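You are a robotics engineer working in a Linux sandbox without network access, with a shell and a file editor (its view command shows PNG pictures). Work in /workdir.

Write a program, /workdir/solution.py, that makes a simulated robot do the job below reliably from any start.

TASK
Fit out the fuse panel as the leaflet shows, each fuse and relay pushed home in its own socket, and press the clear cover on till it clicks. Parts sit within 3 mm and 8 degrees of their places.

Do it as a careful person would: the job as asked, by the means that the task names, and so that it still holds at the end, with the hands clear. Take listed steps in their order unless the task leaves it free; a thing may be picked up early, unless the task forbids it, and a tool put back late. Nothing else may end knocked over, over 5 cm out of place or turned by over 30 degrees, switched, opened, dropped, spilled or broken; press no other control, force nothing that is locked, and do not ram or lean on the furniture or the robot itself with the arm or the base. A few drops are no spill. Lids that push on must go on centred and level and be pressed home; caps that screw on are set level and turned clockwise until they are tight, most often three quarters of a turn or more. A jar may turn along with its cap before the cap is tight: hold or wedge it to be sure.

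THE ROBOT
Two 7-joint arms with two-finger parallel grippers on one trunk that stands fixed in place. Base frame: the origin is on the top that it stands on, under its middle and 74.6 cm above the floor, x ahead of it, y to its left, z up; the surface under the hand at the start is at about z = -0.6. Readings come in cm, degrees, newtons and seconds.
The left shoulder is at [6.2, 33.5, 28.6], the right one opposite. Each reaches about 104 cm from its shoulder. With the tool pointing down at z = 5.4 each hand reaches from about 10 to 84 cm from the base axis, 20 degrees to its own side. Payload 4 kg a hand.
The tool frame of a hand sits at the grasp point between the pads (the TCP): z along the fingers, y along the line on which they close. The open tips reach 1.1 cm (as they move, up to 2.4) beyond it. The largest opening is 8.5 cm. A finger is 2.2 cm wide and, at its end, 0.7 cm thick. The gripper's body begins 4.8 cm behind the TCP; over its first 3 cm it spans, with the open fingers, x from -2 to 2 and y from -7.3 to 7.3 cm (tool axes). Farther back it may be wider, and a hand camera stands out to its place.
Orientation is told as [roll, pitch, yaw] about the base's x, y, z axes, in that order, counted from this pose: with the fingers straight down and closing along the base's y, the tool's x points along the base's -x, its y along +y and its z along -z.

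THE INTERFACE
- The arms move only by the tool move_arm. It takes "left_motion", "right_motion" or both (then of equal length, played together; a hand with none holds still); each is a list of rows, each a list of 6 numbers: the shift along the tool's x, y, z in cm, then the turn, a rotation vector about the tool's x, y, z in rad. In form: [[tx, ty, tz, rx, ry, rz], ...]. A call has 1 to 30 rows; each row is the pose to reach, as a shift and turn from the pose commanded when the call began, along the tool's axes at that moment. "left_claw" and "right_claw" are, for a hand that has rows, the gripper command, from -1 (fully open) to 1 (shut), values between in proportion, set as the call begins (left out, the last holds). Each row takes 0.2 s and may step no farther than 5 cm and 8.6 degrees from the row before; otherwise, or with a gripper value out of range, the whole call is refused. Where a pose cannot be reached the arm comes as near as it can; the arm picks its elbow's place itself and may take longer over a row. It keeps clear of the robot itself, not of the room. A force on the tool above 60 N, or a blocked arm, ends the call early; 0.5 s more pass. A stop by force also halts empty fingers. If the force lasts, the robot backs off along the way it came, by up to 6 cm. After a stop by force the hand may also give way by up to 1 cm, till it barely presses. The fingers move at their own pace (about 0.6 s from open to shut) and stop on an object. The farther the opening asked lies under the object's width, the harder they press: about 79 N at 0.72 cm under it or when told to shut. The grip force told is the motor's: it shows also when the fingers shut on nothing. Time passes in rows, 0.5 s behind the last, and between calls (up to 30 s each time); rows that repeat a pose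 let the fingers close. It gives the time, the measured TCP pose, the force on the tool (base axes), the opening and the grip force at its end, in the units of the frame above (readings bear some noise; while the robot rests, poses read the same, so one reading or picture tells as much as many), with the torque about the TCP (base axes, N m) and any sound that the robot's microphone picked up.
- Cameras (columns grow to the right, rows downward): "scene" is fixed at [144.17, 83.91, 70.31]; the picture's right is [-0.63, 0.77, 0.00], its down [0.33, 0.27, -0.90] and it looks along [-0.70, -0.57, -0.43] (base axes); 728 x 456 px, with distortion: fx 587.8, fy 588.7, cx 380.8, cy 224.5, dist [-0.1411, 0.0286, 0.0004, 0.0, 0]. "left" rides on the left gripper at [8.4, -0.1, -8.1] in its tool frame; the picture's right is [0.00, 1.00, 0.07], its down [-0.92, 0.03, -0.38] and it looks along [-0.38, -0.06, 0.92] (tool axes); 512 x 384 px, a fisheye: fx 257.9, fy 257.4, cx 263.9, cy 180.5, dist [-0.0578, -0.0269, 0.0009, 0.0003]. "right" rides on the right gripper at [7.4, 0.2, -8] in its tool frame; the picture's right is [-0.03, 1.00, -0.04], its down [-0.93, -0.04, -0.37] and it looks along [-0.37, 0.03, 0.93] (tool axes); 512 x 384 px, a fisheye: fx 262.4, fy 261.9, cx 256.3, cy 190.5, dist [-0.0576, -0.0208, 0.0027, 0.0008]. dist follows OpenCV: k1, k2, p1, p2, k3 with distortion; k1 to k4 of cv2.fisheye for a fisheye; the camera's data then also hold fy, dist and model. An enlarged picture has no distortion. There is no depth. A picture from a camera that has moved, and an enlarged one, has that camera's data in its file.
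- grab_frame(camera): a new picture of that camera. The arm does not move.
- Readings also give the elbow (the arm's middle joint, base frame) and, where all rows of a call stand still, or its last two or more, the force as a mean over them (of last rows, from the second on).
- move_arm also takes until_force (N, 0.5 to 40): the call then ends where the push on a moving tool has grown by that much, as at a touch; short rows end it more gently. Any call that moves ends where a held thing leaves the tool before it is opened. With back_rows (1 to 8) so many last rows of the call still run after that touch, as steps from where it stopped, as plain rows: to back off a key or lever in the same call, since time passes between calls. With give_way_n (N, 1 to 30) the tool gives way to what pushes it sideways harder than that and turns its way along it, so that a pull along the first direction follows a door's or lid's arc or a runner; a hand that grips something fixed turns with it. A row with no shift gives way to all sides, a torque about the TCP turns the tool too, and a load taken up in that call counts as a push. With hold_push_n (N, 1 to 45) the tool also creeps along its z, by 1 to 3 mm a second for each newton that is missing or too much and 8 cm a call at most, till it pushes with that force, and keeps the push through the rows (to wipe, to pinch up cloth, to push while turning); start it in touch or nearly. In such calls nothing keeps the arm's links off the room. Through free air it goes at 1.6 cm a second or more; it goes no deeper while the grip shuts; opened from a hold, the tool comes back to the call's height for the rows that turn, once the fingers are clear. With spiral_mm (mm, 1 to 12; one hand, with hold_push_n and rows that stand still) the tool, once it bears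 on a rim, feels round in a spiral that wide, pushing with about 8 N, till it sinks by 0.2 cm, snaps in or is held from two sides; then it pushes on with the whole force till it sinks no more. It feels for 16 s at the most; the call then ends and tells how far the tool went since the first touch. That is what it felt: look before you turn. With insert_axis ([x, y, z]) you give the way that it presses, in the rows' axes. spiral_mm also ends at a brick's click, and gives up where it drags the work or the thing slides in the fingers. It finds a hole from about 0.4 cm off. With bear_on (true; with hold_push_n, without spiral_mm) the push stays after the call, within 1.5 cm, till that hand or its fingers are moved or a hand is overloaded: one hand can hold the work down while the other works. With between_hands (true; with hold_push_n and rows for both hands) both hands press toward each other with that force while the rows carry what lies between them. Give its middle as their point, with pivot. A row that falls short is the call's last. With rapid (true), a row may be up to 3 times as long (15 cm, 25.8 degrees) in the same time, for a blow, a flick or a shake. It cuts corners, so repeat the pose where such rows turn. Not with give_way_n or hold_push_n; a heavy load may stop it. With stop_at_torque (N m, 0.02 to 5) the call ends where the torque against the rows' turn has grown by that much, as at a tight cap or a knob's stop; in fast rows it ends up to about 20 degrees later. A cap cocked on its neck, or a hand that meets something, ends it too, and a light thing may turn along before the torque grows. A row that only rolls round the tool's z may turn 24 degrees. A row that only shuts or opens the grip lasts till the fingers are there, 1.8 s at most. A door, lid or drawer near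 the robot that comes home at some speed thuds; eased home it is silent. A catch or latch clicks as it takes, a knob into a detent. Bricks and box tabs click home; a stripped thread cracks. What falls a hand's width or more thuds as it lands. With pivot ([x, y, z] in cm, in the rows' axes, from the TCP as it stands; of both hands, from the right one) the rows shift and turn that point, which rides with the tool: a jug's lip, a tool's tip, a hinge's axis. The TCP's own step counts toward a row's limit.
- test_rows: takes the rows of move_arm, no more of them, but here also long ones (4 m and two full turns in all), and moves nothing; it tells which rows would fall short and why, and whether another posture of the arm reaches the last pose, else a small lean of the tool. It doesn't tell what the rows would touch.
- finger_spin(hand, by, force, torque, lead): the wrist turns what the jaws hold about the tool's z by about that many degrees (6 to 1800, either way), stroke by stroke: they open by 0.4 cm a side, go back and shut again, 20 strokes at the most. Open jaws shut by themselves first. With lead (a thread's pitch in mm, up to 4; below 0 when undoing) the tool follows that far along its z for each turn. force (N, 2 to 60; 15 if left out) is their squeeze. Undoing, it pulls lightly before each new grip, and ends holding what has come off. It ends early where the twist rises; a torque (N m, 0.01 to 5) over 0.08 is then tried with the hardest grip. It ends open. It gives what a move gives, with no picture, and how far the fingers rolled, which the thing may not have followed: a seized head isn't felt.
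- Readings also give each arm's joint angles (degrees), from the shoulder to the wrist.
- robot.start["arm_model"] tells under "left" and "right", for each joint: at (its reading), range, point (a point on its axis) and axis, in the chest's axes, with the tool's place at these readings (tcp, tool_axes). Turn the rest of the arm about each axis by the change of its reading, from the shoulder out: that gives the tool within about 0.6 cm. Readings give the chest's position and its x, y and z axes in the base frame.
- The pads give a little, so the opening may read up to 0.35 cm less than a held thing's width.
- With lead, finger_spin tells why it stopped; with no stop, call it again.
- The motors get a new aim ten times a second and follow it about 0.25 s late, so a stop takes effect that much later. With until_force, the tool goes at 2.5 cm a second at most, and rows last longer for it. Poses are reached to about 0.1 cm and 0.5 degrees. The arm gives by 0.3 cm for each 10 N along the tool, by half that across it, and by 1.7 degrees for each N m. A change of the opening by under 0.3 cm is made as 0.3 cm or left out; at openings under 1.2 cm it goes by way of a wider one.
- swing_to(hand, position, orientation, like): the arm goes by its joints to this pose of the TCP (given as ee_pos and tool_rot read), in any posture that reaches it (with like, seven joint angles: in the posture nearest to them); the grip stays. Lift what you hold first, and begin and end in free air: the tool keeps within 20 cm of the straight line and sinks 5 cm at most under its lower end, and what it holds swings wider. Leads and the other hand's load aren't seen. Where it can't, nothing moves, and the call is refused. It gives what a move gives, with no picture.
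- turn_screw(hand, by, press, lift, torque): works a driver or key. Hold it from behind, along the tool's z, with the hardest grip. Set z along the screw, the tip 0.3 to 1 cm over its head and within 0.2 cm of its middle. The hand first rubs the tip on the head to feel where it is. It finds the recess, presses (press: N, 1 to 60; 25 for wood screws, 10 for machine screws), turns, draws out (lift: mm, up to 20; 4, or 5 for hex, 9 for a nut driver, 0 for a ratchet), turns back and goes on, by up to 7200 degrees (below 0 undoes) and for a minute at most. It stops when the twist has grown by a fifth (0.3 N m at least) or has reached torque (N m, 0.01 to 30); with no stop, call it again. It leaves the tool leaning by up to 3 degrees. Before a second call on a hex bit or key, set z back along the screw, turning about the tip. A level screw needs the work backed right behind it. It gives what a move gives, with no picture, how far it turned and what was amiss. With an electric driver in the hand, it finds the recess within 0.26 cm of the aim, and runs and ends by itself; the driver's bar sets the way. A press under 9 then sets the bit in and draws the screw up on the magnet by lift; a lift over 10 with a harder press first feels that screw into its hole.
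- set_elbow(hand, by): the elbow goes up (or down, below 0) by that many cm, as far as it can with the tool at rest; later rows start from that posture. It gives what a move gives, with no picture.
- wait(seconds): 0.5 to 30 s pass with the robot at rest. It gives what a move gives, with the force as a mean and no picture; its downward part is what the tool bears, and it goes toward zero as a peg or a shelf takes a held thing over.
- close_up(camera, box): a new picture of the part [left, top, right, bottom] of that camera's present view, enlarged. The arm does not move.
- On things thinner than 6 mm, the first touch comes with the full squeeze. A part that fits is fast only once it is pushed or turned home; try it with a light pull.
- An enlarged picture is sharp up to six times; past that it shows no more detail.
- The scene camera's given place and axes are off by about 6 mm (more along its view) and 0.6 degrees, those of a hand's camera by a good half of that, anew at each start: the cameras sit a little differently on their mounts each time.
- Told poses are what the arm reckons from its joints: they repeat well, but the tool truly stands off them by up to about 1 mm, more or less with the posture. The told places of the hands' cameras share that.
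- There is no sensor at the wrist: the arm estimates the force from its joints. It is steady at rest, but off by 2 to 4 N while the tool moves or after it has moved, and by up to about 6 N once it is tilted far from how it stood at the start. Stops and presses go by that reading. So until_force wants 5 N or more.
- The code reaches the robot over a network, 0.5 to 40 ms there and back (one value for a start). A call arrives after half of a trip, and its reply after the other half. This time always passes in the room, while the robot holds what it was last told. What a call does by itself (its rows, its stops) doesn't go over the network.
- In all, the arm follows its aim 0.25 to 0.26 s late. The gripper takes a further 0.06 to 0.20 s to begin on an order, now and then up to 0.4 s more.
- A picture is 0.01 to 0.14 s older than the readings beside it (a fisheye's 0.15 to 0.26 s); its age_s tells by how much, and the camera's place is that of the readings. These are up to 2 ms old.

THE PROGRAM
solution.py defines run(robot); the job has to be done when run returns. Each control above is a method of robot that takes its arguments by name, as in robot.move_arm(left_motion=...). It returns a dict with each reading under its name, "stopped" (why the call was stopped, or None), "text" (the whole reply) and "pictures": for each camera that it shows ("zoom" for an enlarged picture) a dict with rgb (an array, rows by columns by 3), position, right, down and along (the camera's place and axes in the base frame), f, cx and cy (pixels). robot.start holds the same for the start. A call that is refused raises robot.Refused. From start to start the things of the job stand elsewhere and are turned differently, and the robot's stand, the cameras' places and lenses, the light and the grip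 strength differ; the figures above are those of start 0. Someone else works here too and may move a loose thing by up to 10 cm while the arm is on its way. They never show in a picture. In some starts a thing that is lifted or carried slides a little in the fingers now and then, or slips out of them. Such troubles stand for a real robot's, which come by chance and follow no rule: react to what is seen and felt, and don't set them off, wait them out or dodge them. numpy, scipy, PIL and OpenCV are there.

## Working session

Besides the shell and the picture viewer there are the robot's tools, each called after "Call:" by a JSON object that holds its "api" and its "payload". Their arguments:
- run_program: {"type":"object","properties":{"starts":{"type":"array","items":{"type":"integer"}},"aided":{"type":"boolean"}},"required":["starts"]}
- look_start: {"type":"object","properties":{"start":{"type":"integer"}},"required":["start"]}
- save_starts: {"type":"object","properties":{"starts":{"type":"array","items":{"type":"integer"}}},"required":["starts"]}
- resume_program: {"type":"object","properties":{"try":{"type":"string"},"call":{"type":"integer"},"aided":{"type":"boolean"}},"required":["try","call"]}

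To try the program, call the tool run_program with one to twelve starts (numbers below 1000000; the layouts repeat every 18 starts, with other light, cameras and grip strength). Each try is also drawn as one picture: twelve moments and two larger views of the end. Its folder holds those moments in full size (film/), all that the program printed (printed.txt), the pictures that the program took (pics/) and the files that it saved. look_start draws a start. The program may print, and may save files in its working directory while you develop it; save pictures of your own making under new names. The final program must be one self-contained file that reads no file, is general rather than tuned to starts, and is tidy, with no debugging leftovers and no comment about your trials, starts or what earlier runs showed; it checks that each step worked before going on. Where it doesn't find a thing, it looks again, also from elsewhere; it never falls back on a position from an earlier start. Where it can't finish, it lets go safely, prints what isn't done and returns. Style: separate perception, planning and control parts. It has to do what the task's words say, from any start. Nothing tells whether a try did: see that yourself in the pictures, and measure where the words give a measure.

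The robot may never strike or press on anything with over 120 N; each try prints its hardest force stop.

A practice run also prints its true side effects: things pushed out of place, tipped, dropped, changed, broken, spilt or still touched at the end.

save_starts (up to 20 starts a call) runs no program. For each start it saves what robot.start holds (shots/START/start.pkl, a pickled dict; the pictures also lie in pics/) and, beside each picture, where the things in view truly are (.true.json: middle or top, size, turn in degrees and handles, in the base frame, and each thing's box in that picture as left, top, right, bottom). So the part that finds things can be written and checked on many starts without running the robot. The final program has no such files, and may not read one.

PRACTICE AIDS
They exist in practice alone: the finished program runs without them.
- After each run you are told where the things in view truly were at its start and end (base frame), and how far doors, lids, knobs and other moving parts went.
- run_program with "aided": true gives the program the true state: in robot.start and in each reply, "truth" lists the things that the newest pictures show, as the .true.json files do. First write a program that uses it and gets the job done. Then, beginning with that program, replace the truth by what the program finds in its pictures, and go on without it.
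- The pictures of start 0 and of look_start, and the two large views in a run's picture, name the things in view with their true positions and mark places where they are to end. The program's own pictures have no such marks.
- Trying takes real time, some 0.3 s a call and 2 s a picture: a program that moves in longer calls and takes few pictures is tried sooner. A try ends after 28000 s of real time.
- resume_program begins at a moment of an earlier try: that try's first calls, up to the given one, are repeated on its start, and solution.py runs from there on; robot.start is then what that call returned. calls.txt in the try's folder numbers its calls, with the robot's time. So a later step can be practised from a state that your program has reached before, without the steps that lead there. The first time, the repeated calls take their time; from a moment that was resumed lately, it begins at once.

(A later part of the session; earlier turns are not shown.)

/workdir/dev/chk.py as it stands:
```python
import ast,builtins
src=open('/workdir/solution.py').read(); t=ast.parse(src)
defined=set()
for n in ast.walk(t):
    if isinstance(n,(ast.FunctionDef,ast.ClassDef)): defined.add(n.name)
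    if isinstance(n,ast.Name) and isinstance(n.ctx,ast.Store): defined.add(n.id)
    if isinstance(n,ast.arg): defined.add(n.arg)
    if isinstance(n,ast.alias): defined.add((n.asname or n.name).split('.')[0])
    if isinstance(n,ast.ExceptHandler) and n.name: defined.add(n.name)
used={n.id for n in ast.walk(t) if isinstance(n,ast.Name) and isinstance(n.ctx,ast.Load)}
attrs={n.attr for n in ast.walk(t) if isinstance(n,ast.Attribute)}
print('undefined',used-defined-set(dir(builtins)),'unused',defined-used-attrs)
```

```bash
cd /workdir && ls src dev runs | head -100 && cat dev/build.sh && dev/build.sh rec.py dbg.py && python dev/chk.py; wc -l solution.py src/*
```

```text
dev:
awk.py
base.py
build.sh
c1.py
cal0.pkl
cal_0.pkl
cal_1.pkl
cal_10.pkl
cal_15.pkl
cal_16.pkl
cal_18.pkl
cal_2.pkl
cal_20.pkl
cal_27.pkl
cal_3.pkl
cal_4.pkl
cal_5.pkl
cal_6.pkl
cal_7.pkl
cal_8.pkl
cal_9.pkl
chk.py
covers.pkl
dbg.py
e.py
e1.py
e2.py
e3.py
e4.py
e5.py
e6.py
e7.py
e8.py
ed.py
kin0.py
lg.sh
lib.py
mont.py
mp.py
notes.sh
pi.py
pr.py
rec.py
scene_1.pkl
scene_10.pkl
scene_15.pkl
scene_16.pkl
scene_18.pkl
scene_20.pkl
scene_27.pkl
scene_3.pkl
scene_4.pkl
scene_5.pkl
scene_6.pkl
scene_7.pkl
scene_8.pkl
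sp.py
t1.py
t10.py
t11.py
t12.py
t13.py
t14.py
t15.py
t16.py
t17.py
t18.py
t19.py
t2.py
t20.py
t21.py
t22.py
t23.py
t24.py
t25.py
t26.py
t27.py
t28.py
t29.py
t3.py
t30.py
t31.py
t32.py
t33.py
t34.py
t35.py
t36.py
t37.py
t38.py
t39.py
t4.py
t40.py
t41.py
t42.py
t43.py
t44.py
t45.py
t5.py
t50.py
#!/bin/bash
# build.sh [dev files...]
cd /workdir
python - "$@" <<'P'
import glob,sys
parts=[open(f).read().strip('\n') for f in sorted(glob.glob('src/*.py'))+['dev/'+f for f in sys.argv[1:]]]
open('solution.py','w').write('\n\n\n'.join(parts)+'\n')
P
python -c "import ast;ast.parse(open('solution.py').read())" && wc -l solution.py
2404 solution.py
undefined set() unused {'__getattr__', 'zlib', '_'}
  2404 solution.py
   114 src/00_head.py
    69 src/10_view.py
   187 src/11_panel.py
    67 src/12_colour.py
   356 src/13_shape.py
   168 src/14_find.py
    88 src/15_bench.py
   241 src/30_kin.py
    46 src/31_views.py
   248 src/32_grasp.py
   143 src/40_arm.py
   217 src/41_workplace.py
   314 src/42_skills.py
    28 src/50_job.py
  4690 total
```

```bash
cd /workdir && cat src/50_job.py && cat dev/dbg.py dev/rec.py
```

```text
# ======================================================================================
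# The job
# ======================================================================================

LEAFLET_ORDER = (*RELAYS, *FUSES, "cover")


def run(robot):
    place = Workplace(robot)
    fitter = Fitter(place)
    try:
        place.take_stock()
    except Trouble as trouble:
        print(f"Nothing is fitted: {trouble}.")
        return
    to_do = sorted(range(len(place.labels)), key=lambda index: LEAFLET_ORDER.index(place.labels[index]))
    try:
        for index in 2 * to_do:             # what is left over gets a second turn
            is_due = to_do == [index] if place.labels[index] == "cover" else index in to_do
            if is_due and fitter.fit(index):
                to_do.remove(index)
    except Trouble as trouble:
        print(f"Stopping: {trouble}.")
    place.park(place.arm)
    if to_do:
        print("Not fitted:", ", ".join(place.labels[index] for index in to_do))
    else:
        print("All relays and fuses are home, and the cover is on.")
_run=run; _G={'said':[]}; LIMIT=2600
def _log(*a):
    r=_G['r']; r.log.write('## '+' '.join(str(x) for x in a)+'\n'); r.log.flush()
def _true(thing,F):
    T=_G['r'].truth
    if not T or thing.kind=='cover': return ''
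    c=transform(F,[[0,0,-thing.stroke/2]])[0]; t=min(T,key=lambda t:norm(c-t['centre']))
    return f"vs {t['name'].split()[0]} d{((t['centre']-c)@F[:3,:3]).round(2)} tilt {np.degrees(np.arccos(np.clip(F[2,2],-1,1))):.0f}/{t['tilt']}"
def _keep(tag,**d):
    d['views']=[pack(v) for v in d['views']]; p=_G['p'].panel; d['panel']=(p.centre,p.yaw,p.scale); d['truth']=_G['r'].truth
    d['known']=[(t.kind,t.hue,t.frame,t in _G['p'].loose) for t in (*_G['p'].loose,*_G['p'].placed.values())]; d['joints']=[(a.side,a.joints) for a in _G['p'].arms]
    if 'thing' in d: d['thing']=(d['thing'].kind,d['thing'].hue,d['thing'].frame)
    pickle.dump(d,open(f"v{_G['r'].n:04d}_{tag}.pkl",'wb'))
def _wrap(cls,name,after):
    f=getattr(cls,name)
    def g(self,*a,**k):
        r=f(self,*a,**k); after(self,r,*a); return r
    setattr(cls,name,g)
def _spy(name):
    f=globals()[name]
    def g(*a,**k):
        r=f(*a,**k); _G['fit']=(r,a); return r
    globals()[name]=g
_spy('best_fit'); _spy('fit_in_hand')
def _noting(name,tag):
    f=getattr(Fitter,name)
    def g(self,*a):
        thing=a[0] if tag=='look' else self.held; ref=thing.frame if tag=='look' else self.arm.tool@inverse(self.grip); _G['fit']=None
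        try: return f(self,*a)
        finally:
            if _G['fit']:
                (q,F),args=_G['fit']; F=min(both_ways_round(F),key=lambda w:difference(w,ref)[1]); D=inverse(ref)@F
                _log(tag,thing.kind,f'q{q:.2f} dtip{(transform(D,[thing.tip*Z])[0]-thing.tip*Z).round(2)} rot{np.degrees(rotation_vector(D[:3,:3])).round(1)}',_true(thing,F))
                _keep(tag,thing=thing,views=args[0],F=F,ref=ref,tool=self.arm.tool)
    setattr(Fitter,name,g)
_noting('_look_again','look'); _noting('_check_grip','hand')
_wrap(Workplace,'__init__',lambda s,r,*a:_G.update(p=s))
_wrap(Workplace,'inspect',lambda s,r,t,*a:(_log('inspect',t.kind,f'q{t.quality:.2f}',len(r),t.centre.round(1),_true(t,t.frame),round(t.horn_evidence,2)),_keep('inspect',thing=t,views=r,F=t.frame)))
_ft=find_things
def find_things(views,kinds,panel,solids,on_panel=False,region=None):
    r=_ft(views,kinds,panel,solids,on_panel,region)
    if not on_panel: _keep('survey',views=views,kinds=kinds,region=region and region.frame[:3,3])
    if len(kinds)==1: _log('found',[(t.centre.round(1).tolist(),round(float(t.quality),2)) for t in r])
    return r
def _stock(s,r):
    _log('stock',len(s.loose),s.panel.centre.round(2),round(np.degrees(s.panel.yaw),2),round(s.panel.scale,3),round(s.panel.bench,2),' '.join(s.labels).replace(' A',''))
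    p=s.panel; pickle.dump(dict(panel=(p.centre,p.yaw,p.scale),labels=s.labels,racks=[(b.frame,b.half) for b in s.fixtures[len(p.boxes()):-1]],loose=[(t.kind,t.hue,t.frame,t.quality) for t in s.loose]),open('stock.pkl','wb'))
    if len(s.loose)!=17: _G['said'].append(f'STOCK {len(s.loose)}')
_wrap(Workplace,'take_stock',_stock)
_wrap(Fitter,'insert',lambda s,r,i,t:_log('inserted',i,s.place.placed[i].kind))
def _pin(s,r,socket,push):
    t=s.held; V=s._views_of(t); F=s.arm.tool@inverse(s.grip)
    _log('pushin',t.kind,r,t.tip_in(socket).round(2),push,_true(t,F))
    if r: _keep('in',thing=t,views=V,F=F,socket=socket,tool=s.arm.tool)
_wrap(Fitter,'_push_in',_pin)
_wrap(Arm,'_read',lambda s,r,*a:_G.update(F=_G.get('F',[])[-3:]+[s.force[2]]))
_wrap(Arm,'press',lambda s,r,*a:_log('press',round(r,2),max(_G['F']),s.snapped))
_wrap(Fitter,'plan',lambda s,r,t,*k:_log('plan',t.kind,t.centre.round(1),*((r.arm.side,'insert' if r.inserting else 'relocate','xyz'[abs(r.grip[:3,1]).argmax()],f'tilt {np.degrees(np.arccos(min(1,-(t.frame@r.grip)[2,2]))):.0f} skew {difference(r.skew,np.eye(4))[1]:.0f} cost {r.cost:.0f}') if r else ('NONE',))))
_print=print
def print(*a): _log('PRINT',*a); _G['said'].append(' '.join(a).replace('it ','').replace('the ','')[:34])
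def run(robot):
    import time,traceback; np.set_printoptions(suppress=True)
    _G['r']=r=Recorder(robot)
    try: _run(r)
    except TimeoutError: print('TIMEOUT')
    except Exception: _print(traceback.format_exc()[-600:])
    _print(f'sim {r.time:.0f} cpu {time.process_time():.0f} refused {r.refusals}','; '.join(f'{k} x{v}' for k,v in collections.Counter(_G['said']).items())[:420])

import pickle, zlib
class Recorder:
    def __init__(self, robot):
        self.r=robot; self.start=robot.start; self.Refused=robot.Refused; self.n=0; self.log=open('log.txt','w'); self.truth=robot.start.get('truth'); self.time=0; self.refusals=0
    def __getattr__(self,name):
        def call(**kw):
            if self.time>LIMIT: raise TimeoutError
            try: rep=getattr(self.r,name)(**kw)
            except self.Refused as e:
                self.log.write(f'REFUSED {name} {e} { {k:(v if isinstance(v,str) else np.round(v,1).tolist()) for k,v in kw.items() if not k.endswith("motion")} }\n'); self.refusals+=1; raise
            self.n+=1; self.time=rep.get('time',self.time); self.last=rep
            if rep.get('truth'): self.truth=rep['truth']
            side=kw.get('hand') or ('left' if 'left_motion' in kw else 'right' if 'right_motion' in kw else None)
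            if side:
                extra=[l for l in rep['text'].split('\n') if not l.startswith(('left_','right_','chest','time','left joints','right joints','stops so far'))]
                opt={k:(np.round(v,2).tolist() if not isinstance(v,str) else v) for k,v in kw.items() if not k.endswith('motion') and k not in('hand','orientation','insert_axis')}
                self.log.write(f"{self.n} t={self.time} {name} {side} {opt} -> {rep[side+'_ee_pos']} {rep[side+'_tool_rot']} F{rep[side+'_force']} op {rep[side+'_opening']} {rep[side+'_finger_force']} q{np.round(rep[side+'_joint angles']).astype(int).tolist()} {extra}\n"); self.log.flush()
            return rep
        return call
def pack(v):
    d=dict(v.__dict__); d['rgb']=cv2.imencode('.jpg',v.rgb,[cv2.IMWRITE_JPEG_QUALITY,97,cv2.IMWRITE_JPEG_SAMPLING_FACTOR,cv2.IMWRITE_JPEG_SAMPLING_FACTOR_444])[1]; d['camera']=(v.camera.mount,dict(v.camera.palette.__dict__)); return d
```

Call:
{"api": "run_program", "payload": {"starts": [15,35,51,69,53,40], "aided": true}}

```text
start 15: the program ran to its end; ended at 1916 s after 1155 calls; force stops 0; side effects: none; picture: runs/026_start15/film.png
truly, at the start (base frame, cm): fifty amp blade fuse middle [24.7, -17.4, -0.5], turned -161.0 degrees; twenty amp blade fuse middle [16.2, -16.5, -0.5], turned 121.0 degrees; thirty amp blade fuse middle [39.1, -16.0, -0.5], turned -3.0 degrees; sixty amp blade fuse middle [32.1, -14.0, -0.5], turned -80.0 degrees; forty amp blade fuse middle [47.5, 14.6, -0.5], turned 156.0 degrees; twenty amp blade fuse middle [54.9, 10.5, -0.5], turned 44.0 degrees; thirty amp blade fuse middle [38.8, -0.9, 0.3], turned -3.0 degrees; forty amp blade fuse middle [25.7, -10.8, -0.5], turned 100.0 degrees; twenty amp blade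 fuse middle [33.1, 5.4, 1.3], turned 175.0 degrees; fifty amp blade fuse middle [24.4, 13.5, -0.5], turned -170.0 degrees; thirty amp blade fuse middle [14.6, 2.7, -0.5], turned -131.0 degrees; sixty amp blade fuse middle [47.9, 21.4, -0.5], turned -139.0 degrees; pump relay middle [49.0, -16.6, 0.3], turned 104.0 degrees; fan relay middle [78.4, -31.2, 0.3], turned -92.0 degrees; horn relay middle [63.2, 12.9, 0.3], turned 112.0 degrees; fan relay middle [67.8, -7.3, 0.3], turned 145.0 degrees
truly, at the end (base frame, cm): fifty amp blade fuse middle [49.4, -1.3, 2.9], turned 177.0 degrees; twenty amp blade fuse middle [43.8, 3.2, 2.9], turned -3.0 degrees; thirty amp blade fuse middle [58.3, -1.8, 2.9], turned 177.0 degrees; sixty amp blade fuse middle [43.6, -1.0, 2.9], turned 177.0 degrees; forty amp blade fuse middle [46.7, 3.0, 2.9], turned 177.0 degrees; twenty amp blade fuse middle [55.5, 2.5, 2.9], turned 177.0 degrees; thirty amp blade fuse middle [46.5, -1.2, 2.9], turned -3.0 degrees; forty amp blade fuse middle [55.3, -1.7, 2.9], turned 177.0 degrees; twenty amp blade fuse middle [52.4, -1.5, 2.9], turned 177.0 degrees; fifty amp blade fuse middle [58.5, 2.4, 2.9], turned 177.0 degrees; thirty amp blade fuse middle [52.6, 2.7, 2.9], turned 177.0 degrees; sixty amp blade fuse middle [49.7, 2.9, 2.9], turned 177.0 degrees; pump relay middle [57.4, -6.5, 3.1], turned 177.0 degrees; fan relay middle [52.9, -6.2, 3.1], turned -3.0 degrees; horn relay middle [48.4, -6.0, 3.1], turned 177.0 degrees; fan relay middle [43.9, -5.8, 3.1], turned 177.0 degrees
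sim 1916 cpu 413 refused 3 All relays and fuses are home, and x1

start 35: the program ran to its end; ended at 1965 s after 1640 calls; force stops 0; side effects: none; picture: runs/026_start35/film.png
truly, at the start (base frame, cm): fifty amp blade fuse middle [36.9, -9.3, -0.4], turned 56.0 degrees; twenty amp blade fuse middle [30.6, -11.2, -0.4], turned -52.0 degrees; thirty amp blade fuse middle [44.8, -9.4, -0.4], turned -106.0 degrees; sixty amp blade fuse middle [33.2, 19.5, -0.4], turned -100.0 degrees; forty amp blade fuse middle [33.7, -2.8, 0.1], turned -174.0 degrees; twenty amp blade fuse middle [50.4, -9.4, -0.4], turned -48.0 degrees; thirty amp blade fuse middle [23.9, -11.7, -0.4], turned -53.0 degrees; forty amp blade fuse middle [21.6, 19.4, -0.4], turned 180.0 degrees; twenty amp blade fuse middle [22.6, 24.9, -0.4], turned 169.0 degrees; fifty amp blade fuse middle [9.9, 1.4, -0.4], turned 89.0 degrees; thirty amp blade fuse middle [40.3, 22.7, -0.4], turned 50.0 degrees; sixty amp blade fuse middle [10.2, -7.5, -0.4], turned -89.0 degrees; pump relay middle [49.2, 16.6, 0.3], turned -54.0 degrees; fan relay middle [58.3, -10.7, 0.3], turned 84.0 degrees; horn relay middle [82.1, 1.5, 0.3], turned 7.0 degrees; fan relay middle [74.6, 4.5, 0.3], turned -111.0 degrees
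truly, at the end (base frame, cm): fifty amp blade fuse middle [51.9, 8.8, 2.8], turned -174.0 degrees; twenty amp blade fuse middle [37.9, 7.3, 2.8], turned 6.0 degrees; thirty amp blade fuse middle [46.3, 8.2, 2.8], turned -174.0 degrees; sixty amp blade fuse middle [38.3, 3.3, 2.8], turned 6.0 degrees; forty amp blade fuse middle [49.5, 4.5, 2.8], turned -174.0 degrees; twenty amp blade fuse middle [49.1, 8.5, 2.8], turned -174.0 degrees; thirty amp blade fuse middle [41.1, 3.6, 2.8], turned -174.0 degrees; forty amp blade fuse middle [40.6, 7.6, 2.9], turned 6.0 degrees; twenty amp blade fuse middle [46.7, 4.2, 2.8], turned -174.0 degrees; fifty amp blade fuse middle [43.9, 3.9, 2.8], turned -174.0 degrees; thirty amp blade fuse middle [52.3, 4.8, 2.8], turned -174.0 degrees; sixty amp blade fuse middle [43.5, 7.9, 2.8], turned -174.0 degrees; pump relay middle [52.2, 0.3, 3.1], turned -174.0 degrees; fan relay middle [47.9, -0.2, 3.1], turned -174.0 degrees; horn relay middle [43.6, -0.6, 3.2], turned -174.0 degrees; fan relay middle [39.3, -1.1, 3.1], turned -174.0 degrees
sim 1965 cpu 185 refused 10 horn: something is in its way x2; cover: did not find its socket x1; All relays and fuses are home, and x1

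start 51: the program ran to its end; ended at 1745 s after 1366 calls; force stops 1, the hardest at 60 N; side effects: none; picture: runs/026_start51/film.png
truly, at the start (base frame, cm): fifty amp blade fuse middle [24.7, -17.4, -0.5], turned -161.0 degrees; twenty amp blade fuse middle [16.2, -16.5, -0.5], turned 121.0 degrees; thirty amp blade fuse middle [39.1, -16.0, -0.5], turned -3.0 degrees; sixty amp blade fuse middle [32.1, -14.0, -0.5], turned -80.0 degrees; forty amp blade fuse middle [47.5, 14.6, -0.5], turned 156.0 degrees; twenty amp blade fuse middle [54.9, 10.5, -0.5], turned 44.0 degrees; thirty amp blade fuse middle [38.8, -0.9, 0.3], turned -3.0 degrees; forty amp blade fuse middle [25.7, -10.8, -0.5], turned 100.0 degrees; twenty amp blade fuse middle [33.1, 5.4, 1.3], turned 175.0 degrees; fifty amp blade fuse middle [24.4, 13.5, -0.5], turned -170.0 degrees; thirty amp blade fuse middle [14.6, 2.7, -0.5], turned -131.0 degrees; sixty amp blade fuse middle [47.9, 21.4, -0.5], turned -139.0 degrees; pump relay middle [49.0, -16.6, 0.3], turned 104.0 degrees; fan relay middle [78.4, -31.2, 0.3], turned -92.0 degrees; horn relay middle [63.2, 12.9, 0.3], turned 112.0 degrees; fan relay middle [67.8, -7.3, 0.3], turned 145.0 degrees
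truly, at the end (base frame, cm): fifty amp blade fuse middle [49.4, -1.4, 2.9], turned 177.0 degrees; twenty amp blade fuse middle [43.8, 3.2, 2.9], turned -3.0 degrees; thirty amp blade fuse middle [46.5, -1.2, 2.9], turned 177.0 degrees; sixty amp blade fuse middle [43.6, -1.0, 2.9], turned -3.0 degrees; forty amp blade fuse middle [46.7, 3.0, 2.9], turned 177.0 degrees; twenty amp blade fuse middle [55.5, 2.6, 2.9], turned 177.0 degrees; thirty amp blade fuse middle [58.3, -1.8, 2.9], turned -3.0 degrees; forty amp blade fuse middle [55.3, -1.7, 2.9], turned 177.0 degrees; twenty amp blade fuse middle [52.4, -1.5, 2.9], turned 177.0 degrees; fifty amp blade fuse middle [58.5, 2.4, 2.9], turned 177.0 degrees; thirty amp blade fuse middle [52.6, 2.7, 2.9], turned 177.0 degrees; sixty amp blade fuse middle [49.7, 2.9, 2.9], turned 177.0 degrees; pump relay middle [57.4, -6.5, 3.1], turned 177.0 degrees; fan relay middle [52.9, -6.2, 3.1], turned 177.0 degrees; horn relay middle [48.4, -6.0, 3.1], turned 177.0 degrees; fan relay middle [43.9, -5.8, 3.1], turned 177.0 degrees
sim 1745 cpu 191 refused 3 40 A: did not find its socket x1; 60 A: has slipped out of fingers x1; All relays and fuses are home, and x1

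start 69: the program ran to its end; ended at 1528 s after 1050 calls; force stops 0; side effects: none; picture: runs/026_start69/film.png
truly, at the start (base frame, cm): fifty amp blade fuse middle [24.7, -17.4, -0.5], turned -161.0 degrees; twenty amp blade fuse middle [16.2, -16.5, -0.5], turned 121.0 degrees; thirty amp blade fuse middle [39.1, -16.0, -0.5], turned -3.0 degrees; sixty amp blade fuse middle [32.1, -14.0, -0.5], turned -80.0 degrees; forty amp blade fuse middle [47.5, 14.6, -0.5], turned 156.0 degrees; twenty amp blade fuse middle [54.9, 10.5, -0.5], turned 44.0 degrees; thirty amp blade fuse middle [38.8, -0.9, 0.3], turned -3.0 degrees; forty amp blade fuse middle [25.7, -10.8, -0.5], turned 100.0 degrees; twenty amp blade fuse middle [33.1, 5.4, 1.3], turned 175.0 degrees; fifty amp blade fuse middle [24.4, 13.5, -0.5], turned -170.0 degrees; thirty amp blade fuse middle [14.6, 2.7, -0.5], turned -131.0 degrees; sixty amp blade fuse middle [47.9, 21.4, -0.5], turned -139.0 degrees; pump relay middle [49.0, -16.6, 0.3], turned 104.0 degrees; fan relay middle [78.4, -31.2, 0.3], turned -92.0 degrees; horn relay middle [63.2, 12.9, 0.3], turned 112.0 degrees; fan relay middle [67.8, -7.3, 0.3], turned 145.0 degrees
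truly, at the end (base frame, cm): fifty amp blade fuse middle [49.4, -1.3, 2.9], turned 177.0 degrees; twenty amp blade fuse middle [43.8, 3.2, 2.9], turned -3.0 degrees; thirty amp blade fuse middle [58.3, -1.8, 2.9], turned 177.0 degrees; sixty amp blade fuse middle [43.6, -1.0, 2.9], turned 177.0 degrees; forty amp blade fuse middle [46.7, 3.0, 2.9], turned 177.0 degrees; twenty amp blade fuse middle [55.5, 2.5, 2.9], turned 177.0 degrees; thirty amp blade fuse middle [46.5, -1.2, 2.9], turned -3.0 degrees; forty amp blade fuse middle [55.3, -1.7, 2.9], turned 177.0 degrees; twenty amp blade fuse middle [52.4, -1.4, 2.9], turned 177.0 degrees; fifty amp blade fuse middle [58.5, 2.4, 2.9], turned 177.0 degrees; thirty amp blade fuse middle [52.6, 2.7, 2.9], turned 177.0 degrees; sixty amp blade fuse middle [49.7, 2.9, 2.9], turned 177.0 degrees; pump relay middle [57.4, -6.5, 3.1], turned 177.0 degrees; fan relay middle [52.9, -6.2, 3.2], turned 177.0 degrees; horn relay middle [48.4, -6.0, 3.1], turned 177.0 degrees; fan relay middle [43.9, -5.8, 3.3], turned 177.0 degrees
sim 1528 cpu 194 refused 3 20 A: fingers did not close on it x1; All relays and fuses are home, and x1

start 53: the program ran to its end; ended at 1325 s after 933 calls; force stops 0; side effects: none; picture: runs/026_start53/film.png
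truly, at the start (base frame, cm): fifty amp blade fuse middle [36.9, -9.3, -0.4], turned 56.0 degrees; twenty amp blade fuse middle [30.6, -11.2, -0.4], turned -52.0 degrees; thirty amp blade fuse middle [45.4, -9.6, -0.4], turned -115.0 degrees; sixty amp blade fuse middle [33.2, 19.5, -0.4], turned -100.0 degrees; forty amp blade fuse middle [33.7, -2.8, 0.1], turned -174.0 degrees; twenty amp blade fuse middle [50.4, -9.4, -0.4], turned -48.0 degrees; thirty amp blade fuse middle [23.9, -11.7, -0.4], turned -53.0 degrees; forty amp blade fuse middle [21.6, 19.4, -0.4], turned 180.0 degrees; twenty amp blade fuse middle [22.6, 24.9, -0.4], turned 169.0 degrees; fifty amp blade fuse middle [9.9, 1.4, -0.4], turned 89.0 degrees; thirty amp blade fuse middle [40.3, 22.7, -0.4], turned 50.0 degrees; sixty amp blade fuse middle [10.2, -7.5, -0.4], turned -89.0 degrees; pump relay middle [49.2, 16.6, 0.3], turned -54.0 degrees; fan relay middle [58.3, -10.7, 0.3], turned 84.0 degrees; horn relay middle [82.1, 1.5, 0.3], turned 7.0 degrees; fan relay middle [74.6, 4.5, 0.3], turned -111.0 degrees
truly, at the end (base frame, cm): fifty amp blade fuse middle [51.9, 8.8, 2.8], turned -174.0 degrees; twenty amp blade fuse middle [49.1, 8.5, 2.8], turned -174.0 degrees; thirty amp blade fuse middle [46.3, 8.2, 2.8], turned -174.0 degrees; sixty amp blade fuse middle [38.3, 3.3, 2.8], turned 6.0 degrees; forty amp blade fuse middle [49.5, 4.5, 2.8], turned -174.0 degrees; twenty amp blade fuse middle [37.9, 7.3, 2.8], turned 6.0 degrees; thirty amp blade fuse middle [52.3, 4.8, 2.9], turned -174.0 degrees; forty amp blade fuse middle [40.7, 7.6, 2.8], turned 6.0 degrees; twenty amp blade fuse middle [46.7, 4.2, 2.8], turned -174.0 degrees; fifty amp blade fuse middle [43.9,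 3.9, 2.8], turned -174.0 degrees; thirty amp blade fuse middle [41.1, 3.7, 2.8], turned 6.0 degrees; sixty amp blade fuse middle [43.5, 7.9, 2.8], turned -174.0 degrees; pump relay middle [52.2, 0.3, 3.1], turned -174.0 degrees; fan relay middle [47.9, -0.2, 3.1], turned -174.0 degrees; horn relay middle [43.6, -0.6, 3.2], turned -174.0 degrees; fan relay middle [39.3, -1.1, 3.1], turned -174.0 degrees
sim 1325 cpu 130 refused 8 All relays and fuses are home, and x1

start 40: the program ran to its end; ended at 1441 s after 1038 calls; force stops 0; side effects: none; picture: runs/026_start40/film.png
truly, at the start (base frame, cm): fifty amp blade fuse middle [67.6, 29.6, 0.2], turned -134.0 degrees; twenty amp blade fuse middle [62.4, 60.3, 0.2], turned 53.0 degrees; thirty amp blade fuse middle [64.5, 16.2, 0.2], turned 70.0 degrees; sixty amp blade fuse middle [83.8, 32.1, 0.2], turned 139.0 degrees; forty amp blade fuse middle [67.5, 65.7, 0.2], turned 0.0 degrees; twenty amp blade fuse middle [74.0, 70.1, 0.2], turned -124.0 degrees; thirty amp blade fuse middle [59.8, 53.0, 0.2], turned 170.0 degrees; forty amp blade fuse middle [66.5, 42.5, 0.2], turned 130.0 degrees; twenty amp blade fuse middle [54.4, 55.0, 0.2], turned 75.0 degrees; fifty amp blade fuse middle [67.4, 22.1, 0.2], turned -40.0 degrees; thirty amp blade fuse middle [58.2, 21.2, 0.2], turned 4.0 degrees; sixty amp blade fuse middle [87.3, 46.1, 0.2], turned -8.0 degrees; pump relay middle [18.3, 27.2, 0.9], turned 168.0 degrees; fan relay middle [39.0, 36.2, 0.9], turned -136.0 degrees; horn relay middle [51.4, 47.7, 0.9], turned -24.0 degrees; fan relay middle [44.7, 45.1, 0.9], turned -64.0 degrees
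truly, at the end (base frame, cm): fifty amp blade fuse middle [56.1, 34.6, 3.6], turned -136.0 degrees; twenty amp blade fuse middle [54.8, 27.4, 3.6], turned -136.0 degrees; thirty amp blade fuse middle [49.7, 28.4, 3.6], turned 44.0 degrees; sixty amp blade fuse middle [59.1, 31.6, 3.6], turned -136.0 degrees; forty amp blade fuse middle [51.9, 30.5, 3.6], turned -136.0 degrees; twenty amp blade fuse middle [54.0, 32.6, 3.6], turned 44.0 degrees; thirty amp blade fuse middle [57.0, 29.5, 3.6], turned 44.0 degrees; forty amp blade fuse middle [61.2, 33.6, 3.6], turned -136.0 degrees; twenty amp blade fuse middle [63.4, 35.7, 3.6], turned -136.0 degrees; fifty amp blade fuse middle [52.7, 25.4, 3.6], turned -136.0 degrees; thirty amp blade fuse middle [58.3, 36.7, 3.6], turned -136.0 degrees; sixty amp blade fuse middle [60.4, 38.8, 3.6], turned -136.0 degrees; pump relay middle [46.9, 32.3, 3.8], turned 44.0 degrees; fan relay middle [56.7, 41.8, 3.8], turned -136.0 degrees; horn relay middle [53.4, 38.6, 3.8], turned -136.0 degrees; fan relay middle [50.1, 35.4, 3.8], turned 44.0 degrees
sim 1441 cpu 140 refused 4 pump: does not look as expected x1; All relays and fuses are home, and x1
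```

```bash
cd /workdir && grep -n "##" runs/026_start69/log.txt | grep -E "pushin|press|inserted|PRINT" | head -24 | cut -c1-200; cat src/42_skills.py
```

```text
84:## press -0.03 18.8 False
85:## pushin pump True [-0.    0.   -0.61] 10 vs pump d[-0.16 -0.07  0.08] tilt 0/1
88:## inserted 12 pump
106:## press -0.06 28.1 True
169:## press 0.02 17.2 False
170:## pushin fan True [-0.02  0.03 -0.57] 10 vs fan d[-0.14 -0.03  0.04] tilt 0/1
173:## inserted 13 fan
191:## press 0.02 30.4 True
232:## press 0.01 19.3 False
233:## pushin fan True [ 0.06  0.1  -0.56] 10 vs fan d[-0.18 -0.07 -0.  ] tilt 0/1
236:## inserted 15 fan
252:## press 0.06 29.1 True
293:## press -0.03 20.5 False
294:## pushin horn True [ 0.05  0.02 -0.62] 10 vs horn d[-0.16 -0.05  0.06] tilt 0/1
297:## inserted 14 horn
315:## press -0.1 32.6 True
326:## PRINT 20 A: the fingers did not close on it
360:## press -0.09 8.7 False
361:## pushin 20 A True [ 0.07  0.06 -0.69] 10 vs twenty d[-0.21 -0.16  0.02] tilt 0/0
364:## inserted 1 20 A
379:## press -0.05 20.4 True
417:## press -0.04 9.0 False
418:## pushin 20 A True [ 0.02  0.   -0.63] 10 vs twenty d[ 0.07  0.03 -0.04] tilt 0/0
421:## inserted 5 20 A
# ======================================================================================
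# Control: taking, laying down, inserting and pushing home
# ======================================================================================

ENTRY_DEPTH = 0.6                       # this deep in its socket, a thing stands by itself
SQUEEZE, FIRM_SQUEEZE = 0.3, 0.75       # the jaws are asked to close this much under a thing's width
TOUCH, ENTRY_PUSH, FIRM_PUSH = 10, 19, 46
PROBES = ((0, 0), (0.15, 0), (-0.15, 0), (0, 0.17), (0, -0.17), (0.3, 0), (-0.3, 0), (0.15, 0.17), (-0.15, -0.17),
          (0.15, -0.17), (-0.15, 0.17), (0.45, 0), (-0.45, 0), (0.6, 0), (-0.6, 0))


class Fitter:
    def __init__(self, place):
        self.place = place
        self.held, self.grip, self.width = None, None, None
        self.last_seen = {}
        self.socket, self.tried_grips, self.tried_spots = None, [], []

    @property
    def arm(self):
        return self.place.arm

    def _views_of(self, thing):
        return self.arm.wide_views() if thing.kind == "cover" else [self.arm.close_up(thing.centre, thing.radius + 0.8)]

    def _lose(self, thing):
        place = self.place
        self.last_seen[thing.kind] = thing.centre
        place.loose = [other for other in place.loose if other is not thing]
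        place.placed = {index: other for index, other in place.placed.items() if other is not thing}

    # ---- choosing what to do

    def _seats(self, thing):
        return both_ways_round(thing.seat(self.socket, min(ENTRY_DEPTH, 0.5 * thing.stroke)))

    def _spots(self, thing, carrier, fitter):
        return free_spots(thing, carrier, fitter, self.place.panel, self.place.clutter(thing), self.tried_spots)

    def _handy_poses(self, thing, carrier):
        """Where an arm may lay a thing for the first arm that could insert it."""
        for fitter in self.place.arms:
            boxes = self.place.obstacles(fitter, thing, 0.08)
            holds = inserting_grips(fitter, thing, self._seats(thing), boxes)
            if holds:
                break
        return handy_poses(holds, self._spots(thing, carrier, fitter), fitter, boxes)

    def plan(self, thing):
        """A transfer straight into the socket or, failing that, to a handier place; or None."""
        handy = functools.cache(functools.partial(self._handy_poses, thing))
        square, askew = ((0.25, 0), (0.08, 0)), ((0.15, 15), (0.15, -15), (0.15, 28), (0.15, -28))
        for manners, arm in itertools.product((square, askew), self.place.arms):
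            for margin, skew_deg in manners:
                boxes = self.place.obstacles(arm, thing, margin)
                for inserting in (False,) if skew_deg else (True, False):
                    targets = self._seats(thing) if inserting else handy(arm)
                    plan = plan_transfer(arm, thing, targets, boxes, inserting, self.tried_grips, skew_deg)
                    if plan:
                        return plan
        return None

    # ---- taking and holding

    def _look_again(self, thing):
        """Checks from close by that the thing is still where the plan has it, and sharpens its pose."""
        place, before = self.place, thing.frame
        views, solids = self._views_of(thing), place.solids(thing)
        if not place.lies_squarely(thing):
            quality, frame = best_fit(views, thing, [before], (0.15, 0.15, 0.01, 0.3, 0.3, 1), solids)
        elif thing.kind == "cover":
            quality, frame = best_fit(views, thing, [before], (0.1, 0.1, 0.004, 0.1, 0.1, 1), solids)
        else:
            quality, frame = fit_lying(views, thing, thing.centre, place.panel.bench, solids)
        if quality < min(0.45, 0.65 * thing.quality):
            thing.quality = 0.0
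            raise Trouble("it does not look as expected")
        thing.frame = min(both_ways_round(frame), key=lambda way: difference(way, before)[1])
        distance, degrees = difference(thing.frame, before)
        if distance > 0.5 or degrees > 7:
            raise Trouble("it lies a little differently")

    def take(self, plan):
        place, arm, thing = self.place, plan.arm, plan.thing
        high, hover, _, _ = pick_path(thing.frame @ plan.skew @ plan.grip)
        place.use(arm)
        arm.travel(high, plan.joints, place.obstacles(arm))
        arm.move(hover, plan.opening, rest=3)
        self._look_again(thing)
        _, _, tool, lifted = pick_path(thing.frame @ plan.skew @ plan.grip)
        self.tried_grips.append(tool)
        arm.move(backed_off(tool, 3.5))
        arm.move(tool, until_force=TOUCH)
        if difference(arm.tool, tool)[0] < 0.3:
            arm.set_opening(plan.width - SQUEEZE)
        self.width, self.grip = plan.width, plan.grip
        if plan.width + 0.2 <= arm.opening < plan.span:
            self.width, self.grip = arm.opening, plan.skew @ plan.grip
        if not self._feels(self.width):
            arm.set_opening(plan.opening)
            arm.move(backed_off(arm.aim, 3.5), speed=8)
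            thing.quality = 0.0
            raise Trouble("the fingers did not close on it")
        place.loose.remove(thing)
        self.held = thing
        self.grip = self.grip @ pose(position=(inverse(tool) @ arm.tool)[:3, 3] * [1, 0, 1])
        arm.load_balls = as_balls(transform(inverse(self.grip), np.vstack([box.surface(3.0) for box in thing.boxes(np.eye(4))])), 0.5)
        arm.move(lifted, speed=10, rest=2)
        self._check_grip()

    def _feels(self, width):
        """Whether the fingers press on something of this width."""
        return self.arm.squeeze > 5 and -0.4 < self.arm.opening - width < 0.2

    def _check_hold(self):
        if not self._feels(self.width):
            raise Trouble("it has slipped out of the fingers")
        self.held.frame = self.arm.tool @ inverse(self.grip)

    def _check_grip(self):
        """Sees how the thing sits in the fingers; tells by how much it has shifted."""
        self._check_hold()
        thing, before = self.held, self.held.frame
        share, frame = fit_in_hand(self._views_of(thing), thing, self.arm.tool, self.grip)
        if share < 0.3:
            raise Trouble("it cannot be made out in the fingers")
        thing.frame, self.grip = frame, inverse(frame) @ self.arm.tool
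        return norm(transform(frame, thing.skin()) - transform(before, thing.skin())).max()

    def _carry(self, targets):
        """Brings the held thing over one of the target poses, and returns that."""
        arm, boxes = self.arm, self.place.obstacles(self.arm)
        for target, joints in itertools.islice(plan_placings(arm, self.grip, self.width, targets, boxes), 3):
            try:
                arm.travel(place_path(target @ self.grip)[0], joints, boxes)
                return target
            except Trouble as trouble:
                self.held.frame = arm.tool @ inverse(self.grip)
                self._check_hold()
                print(f"Trying another way: {trouble}")
                self._rise()
        raise Trouble("it cannot be brought there as it is held")

    def _rise(self):
        self.arm.move(shifted(self.arm.aim, LIFT * Z), speed=10)

    def _let_go(self, gap):
        self.held, self.arm.load_balls = None, HAND_BALLS[:0]
        self.arm.set_opening(self.width + gap)
        self._rise()

    def lay_down(self, targets):
        arm, thing = self.arm, self.held
        target = self._carry(targets)
        arm.move(shifted(target, 2.5 * Z) @ self.grip)
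        self._check_hold()
        arm.move(shifted(target, 0.03 * Z) @ self.grip, until_force=TOUCH)
        self._check_hold()
        thing.frame = target
        self.place.loose.insert(0, thing)
        self.tried_spots.append(thing.centre)
        self._let_go(1.3)

    def drag(self, thing):
        """Shifts a thing that cannot be gripped where it lies into the open, with the fingertips."""
        place, thing.quality = self.place, 0.0
        for arm in place.arms if thing.centre[2] < place.panel.centre[2] else ():
            plan = plan_drag(arm, thing, place.panel, place.obstacles(arm, thing), place.clutter(thing), self.tried_grips)
            if plan:
                (above, start, end, _), joints, bearing = plan
                shift = (end - start)[:3, 3]
                self.tried_grips.append(start)
                place.use(arm)
                arm.travel(above, joints, place.obstacles(arm))
                arm.move(shifted(start, 3 * Z), 0.0, rest=3)
                arm.move(start, until_force=TOUCH)
                arm.move(shifted(arm.aim, -0.8 * bearing * Z), speed=3)
                arm.move(shifted(arm.aim, shift), until_force=2 * TOUCH)
                arm.take_up_aim()
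                thing.frame = shifted(thing.frame, shift)
                self._rise()
                return
        raise Trouble("the fingers cannot get at it")

    # ---- fitting

    def _push_in(self, socket, trial_push):
        """Pushes the held thing down, and harder once it begins to sink; tells whether it has entered the socket."""
        arm, thing = self.arm, self.held
        arm.move(thing.seat(socket, -0.45) @ self.grip, until_force=TOUCH)
        self._check_hold()
        if thing.tip_in(socket)[2] > 1.0:
            raise Trouble("something is in its way")
        arm.set_opening(self.width - FIRM_SQUEEZE)
        arm.press(thing.seat(socket, ENTRY_DEPTH) @ self.grip,
                  lambda height, push: height < 0 or push > (ENTRY_PUSH if height < ENTRY_DEPTH - 0.16 else trial_push))
        self._check_hold()
        if arm.snapped or thing.tip_in(socket)[2] < -0.4:
            return True
        arm.move(thing.seat(socket, -0.45) @ self.grip, speed=4)
        return False

    def insert(self, index, targets):
        """Stands the held thing in its socket, feeling round for the mouth if need be, and lets go of it."""
        place, arm, thing = self.place, self.arm, self.held
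        target = self._carry(targets)
        socket = pose(target[:3, :3], self.socket[:3, 3])
        arm.snapped = False
        for trial_push, count in ((10, 7), (14, 15), (ENTRY_PUSH, 5)):
            arm.move(thing.seat(socket, -3.6) @ self.grip, rest=2)
            if self._check_grip() > 0.3:
                if not is_clear(place_path(shifted(target, 0.4 * Z) @ self.grip), [self.width], place.obstacles(arm)):
                    raise Trouble("it has slid in the fingers")
                arm.move(thing.seat(socket, -3.6) @ self.grip)
            if any(self._push_in(socket @ pose(position=(x, y, 0)), trial_push) for x, y in PROBES[:count]):
                thing.frame = target
                place.placed[index] = thing
                self._let_go(RELEASE_GAP)
                return
        raise Trouble("it did not find its socket")

    def push_home(self, index):
        """Presses on the top of a thing that stands in its socket, harder and harder till it snaps in."""
        place, arm = self.place, self.arm
        thing = place.placed[index]
        home = thing.seat(self.socket, thing.stroke)
        plan = plan_press(arm, thing, home, place.obstacles(arm, thing))
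        if not plan:
            raise Trouble("its socket is out of reach")
        pressed, joints = plan
        arm.travel(shifted(pressed, LIFT * Z), joints, place.obstacles(arm))
        arm.move(shifted(pressed, 2.2 * Z), 0.0, rest=3)
        arm.move(shifted(pressed, 0.75 * Z), speed=4)
        height = arm.press(pressed, lambda height, push: height < -0.45 or push > (12 if arm.snapped and height < 0.2 else FIRM_PUSH))
        self._rise()
        if height < -0.45:
            self._lose(thing)
            raise Trouble("it does not stand in its socket")
        thing.frame = home
        if height > 0.3 or not arm.snapped:
            thing.frame = shifted(home, max(height, 0) * Z)
            place.loose.insert(0, place.placed.pop(index))
            thing.quality = 0.2 if thing.kind == "cover" else 0.0       # on the dark panel the cover hardly shows
            raise Trouble("it did not snap in")

    def recover(self):
        """Leaves the hand empty and in free air."""
        place, arm, thing = self.place, self.arm, self.held
        if gaps(place.obstacles(arm), carried(arm.tool, arm.hand_balls)).min() < 2.0:
            self._rise()
        if thing is None:
            return
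        arm.wait()
        for poses in (lambda: self._handy_poses(thing, arm), lambda: poses_as_held(thing, self._spots(thing, arm, arm))):
            if arm.squeeze > 5:
                try:
                    self.width = arm.opening
                    self.lay_down(poses())
                    thing.quality = 0.0
                    return
                except Trouble as trouble:
                    print(f"Not laid down: {trouble}")
        self._lose(thing)
        if arm.squeeze > 5:
            arm.move(shifted(arm.aim, -30 * Z), until_force=TOUCH)
        self._let_go(1.3)

    def _locate(self, kind):
        """A loose thing of a kind whose pose is known; one that is in doubt or has gone astray comes first."""
        place = self.place
        thing = next((thing for thing in place.loose if thing.kind == kind), None)
        if thing and thing.quality == 0.0:
            spot = thing.frame
            place.inspect(thing, 3.0)
            if thing.quality < 0.45:
                thing.frame = spot
                self._lose(thing)
        if not thing or kind in self.last_seen:
            place.search(kind, self.last_seen.pop(kind, None))
        return next(thing for thing in place.loose if thing.kind == kind)

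    def advance(self, index):
        """Takes the next step for a socket; tells whether its thing is home."""
        place = self.place
        if index in place.placed:
            self.push_home(index)
            return True
        thing = self._locate(place.labels[index])
        plan = self.plan(thing)
        if not plan:
            self.drag(thing)
            return False
        self.take(plan)
        if plan.inserting:
            self.insert(index, plan.targets)
        else:
            self.lay_down(plan.targets)
        return False

    def fit(self, index):
        """Works at a socket until its thing is home, or the same trouble keeps coming up."""
        self.socket, self.tried_grips, self.tried_spots = self.place.panel.socket(index), [], []
        troubles = collections.Counter()
        for _ in range(24):
            try:
                if self.advance(index):
                    return True
            except Trouble as trouble:
                print(f"{self.place.labels[index]}: {trouble}")
                self.recover()
                troubles[str(trouble)] += 1
                if troubles[str(trouble)] == 6:
                    break
        return False
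```

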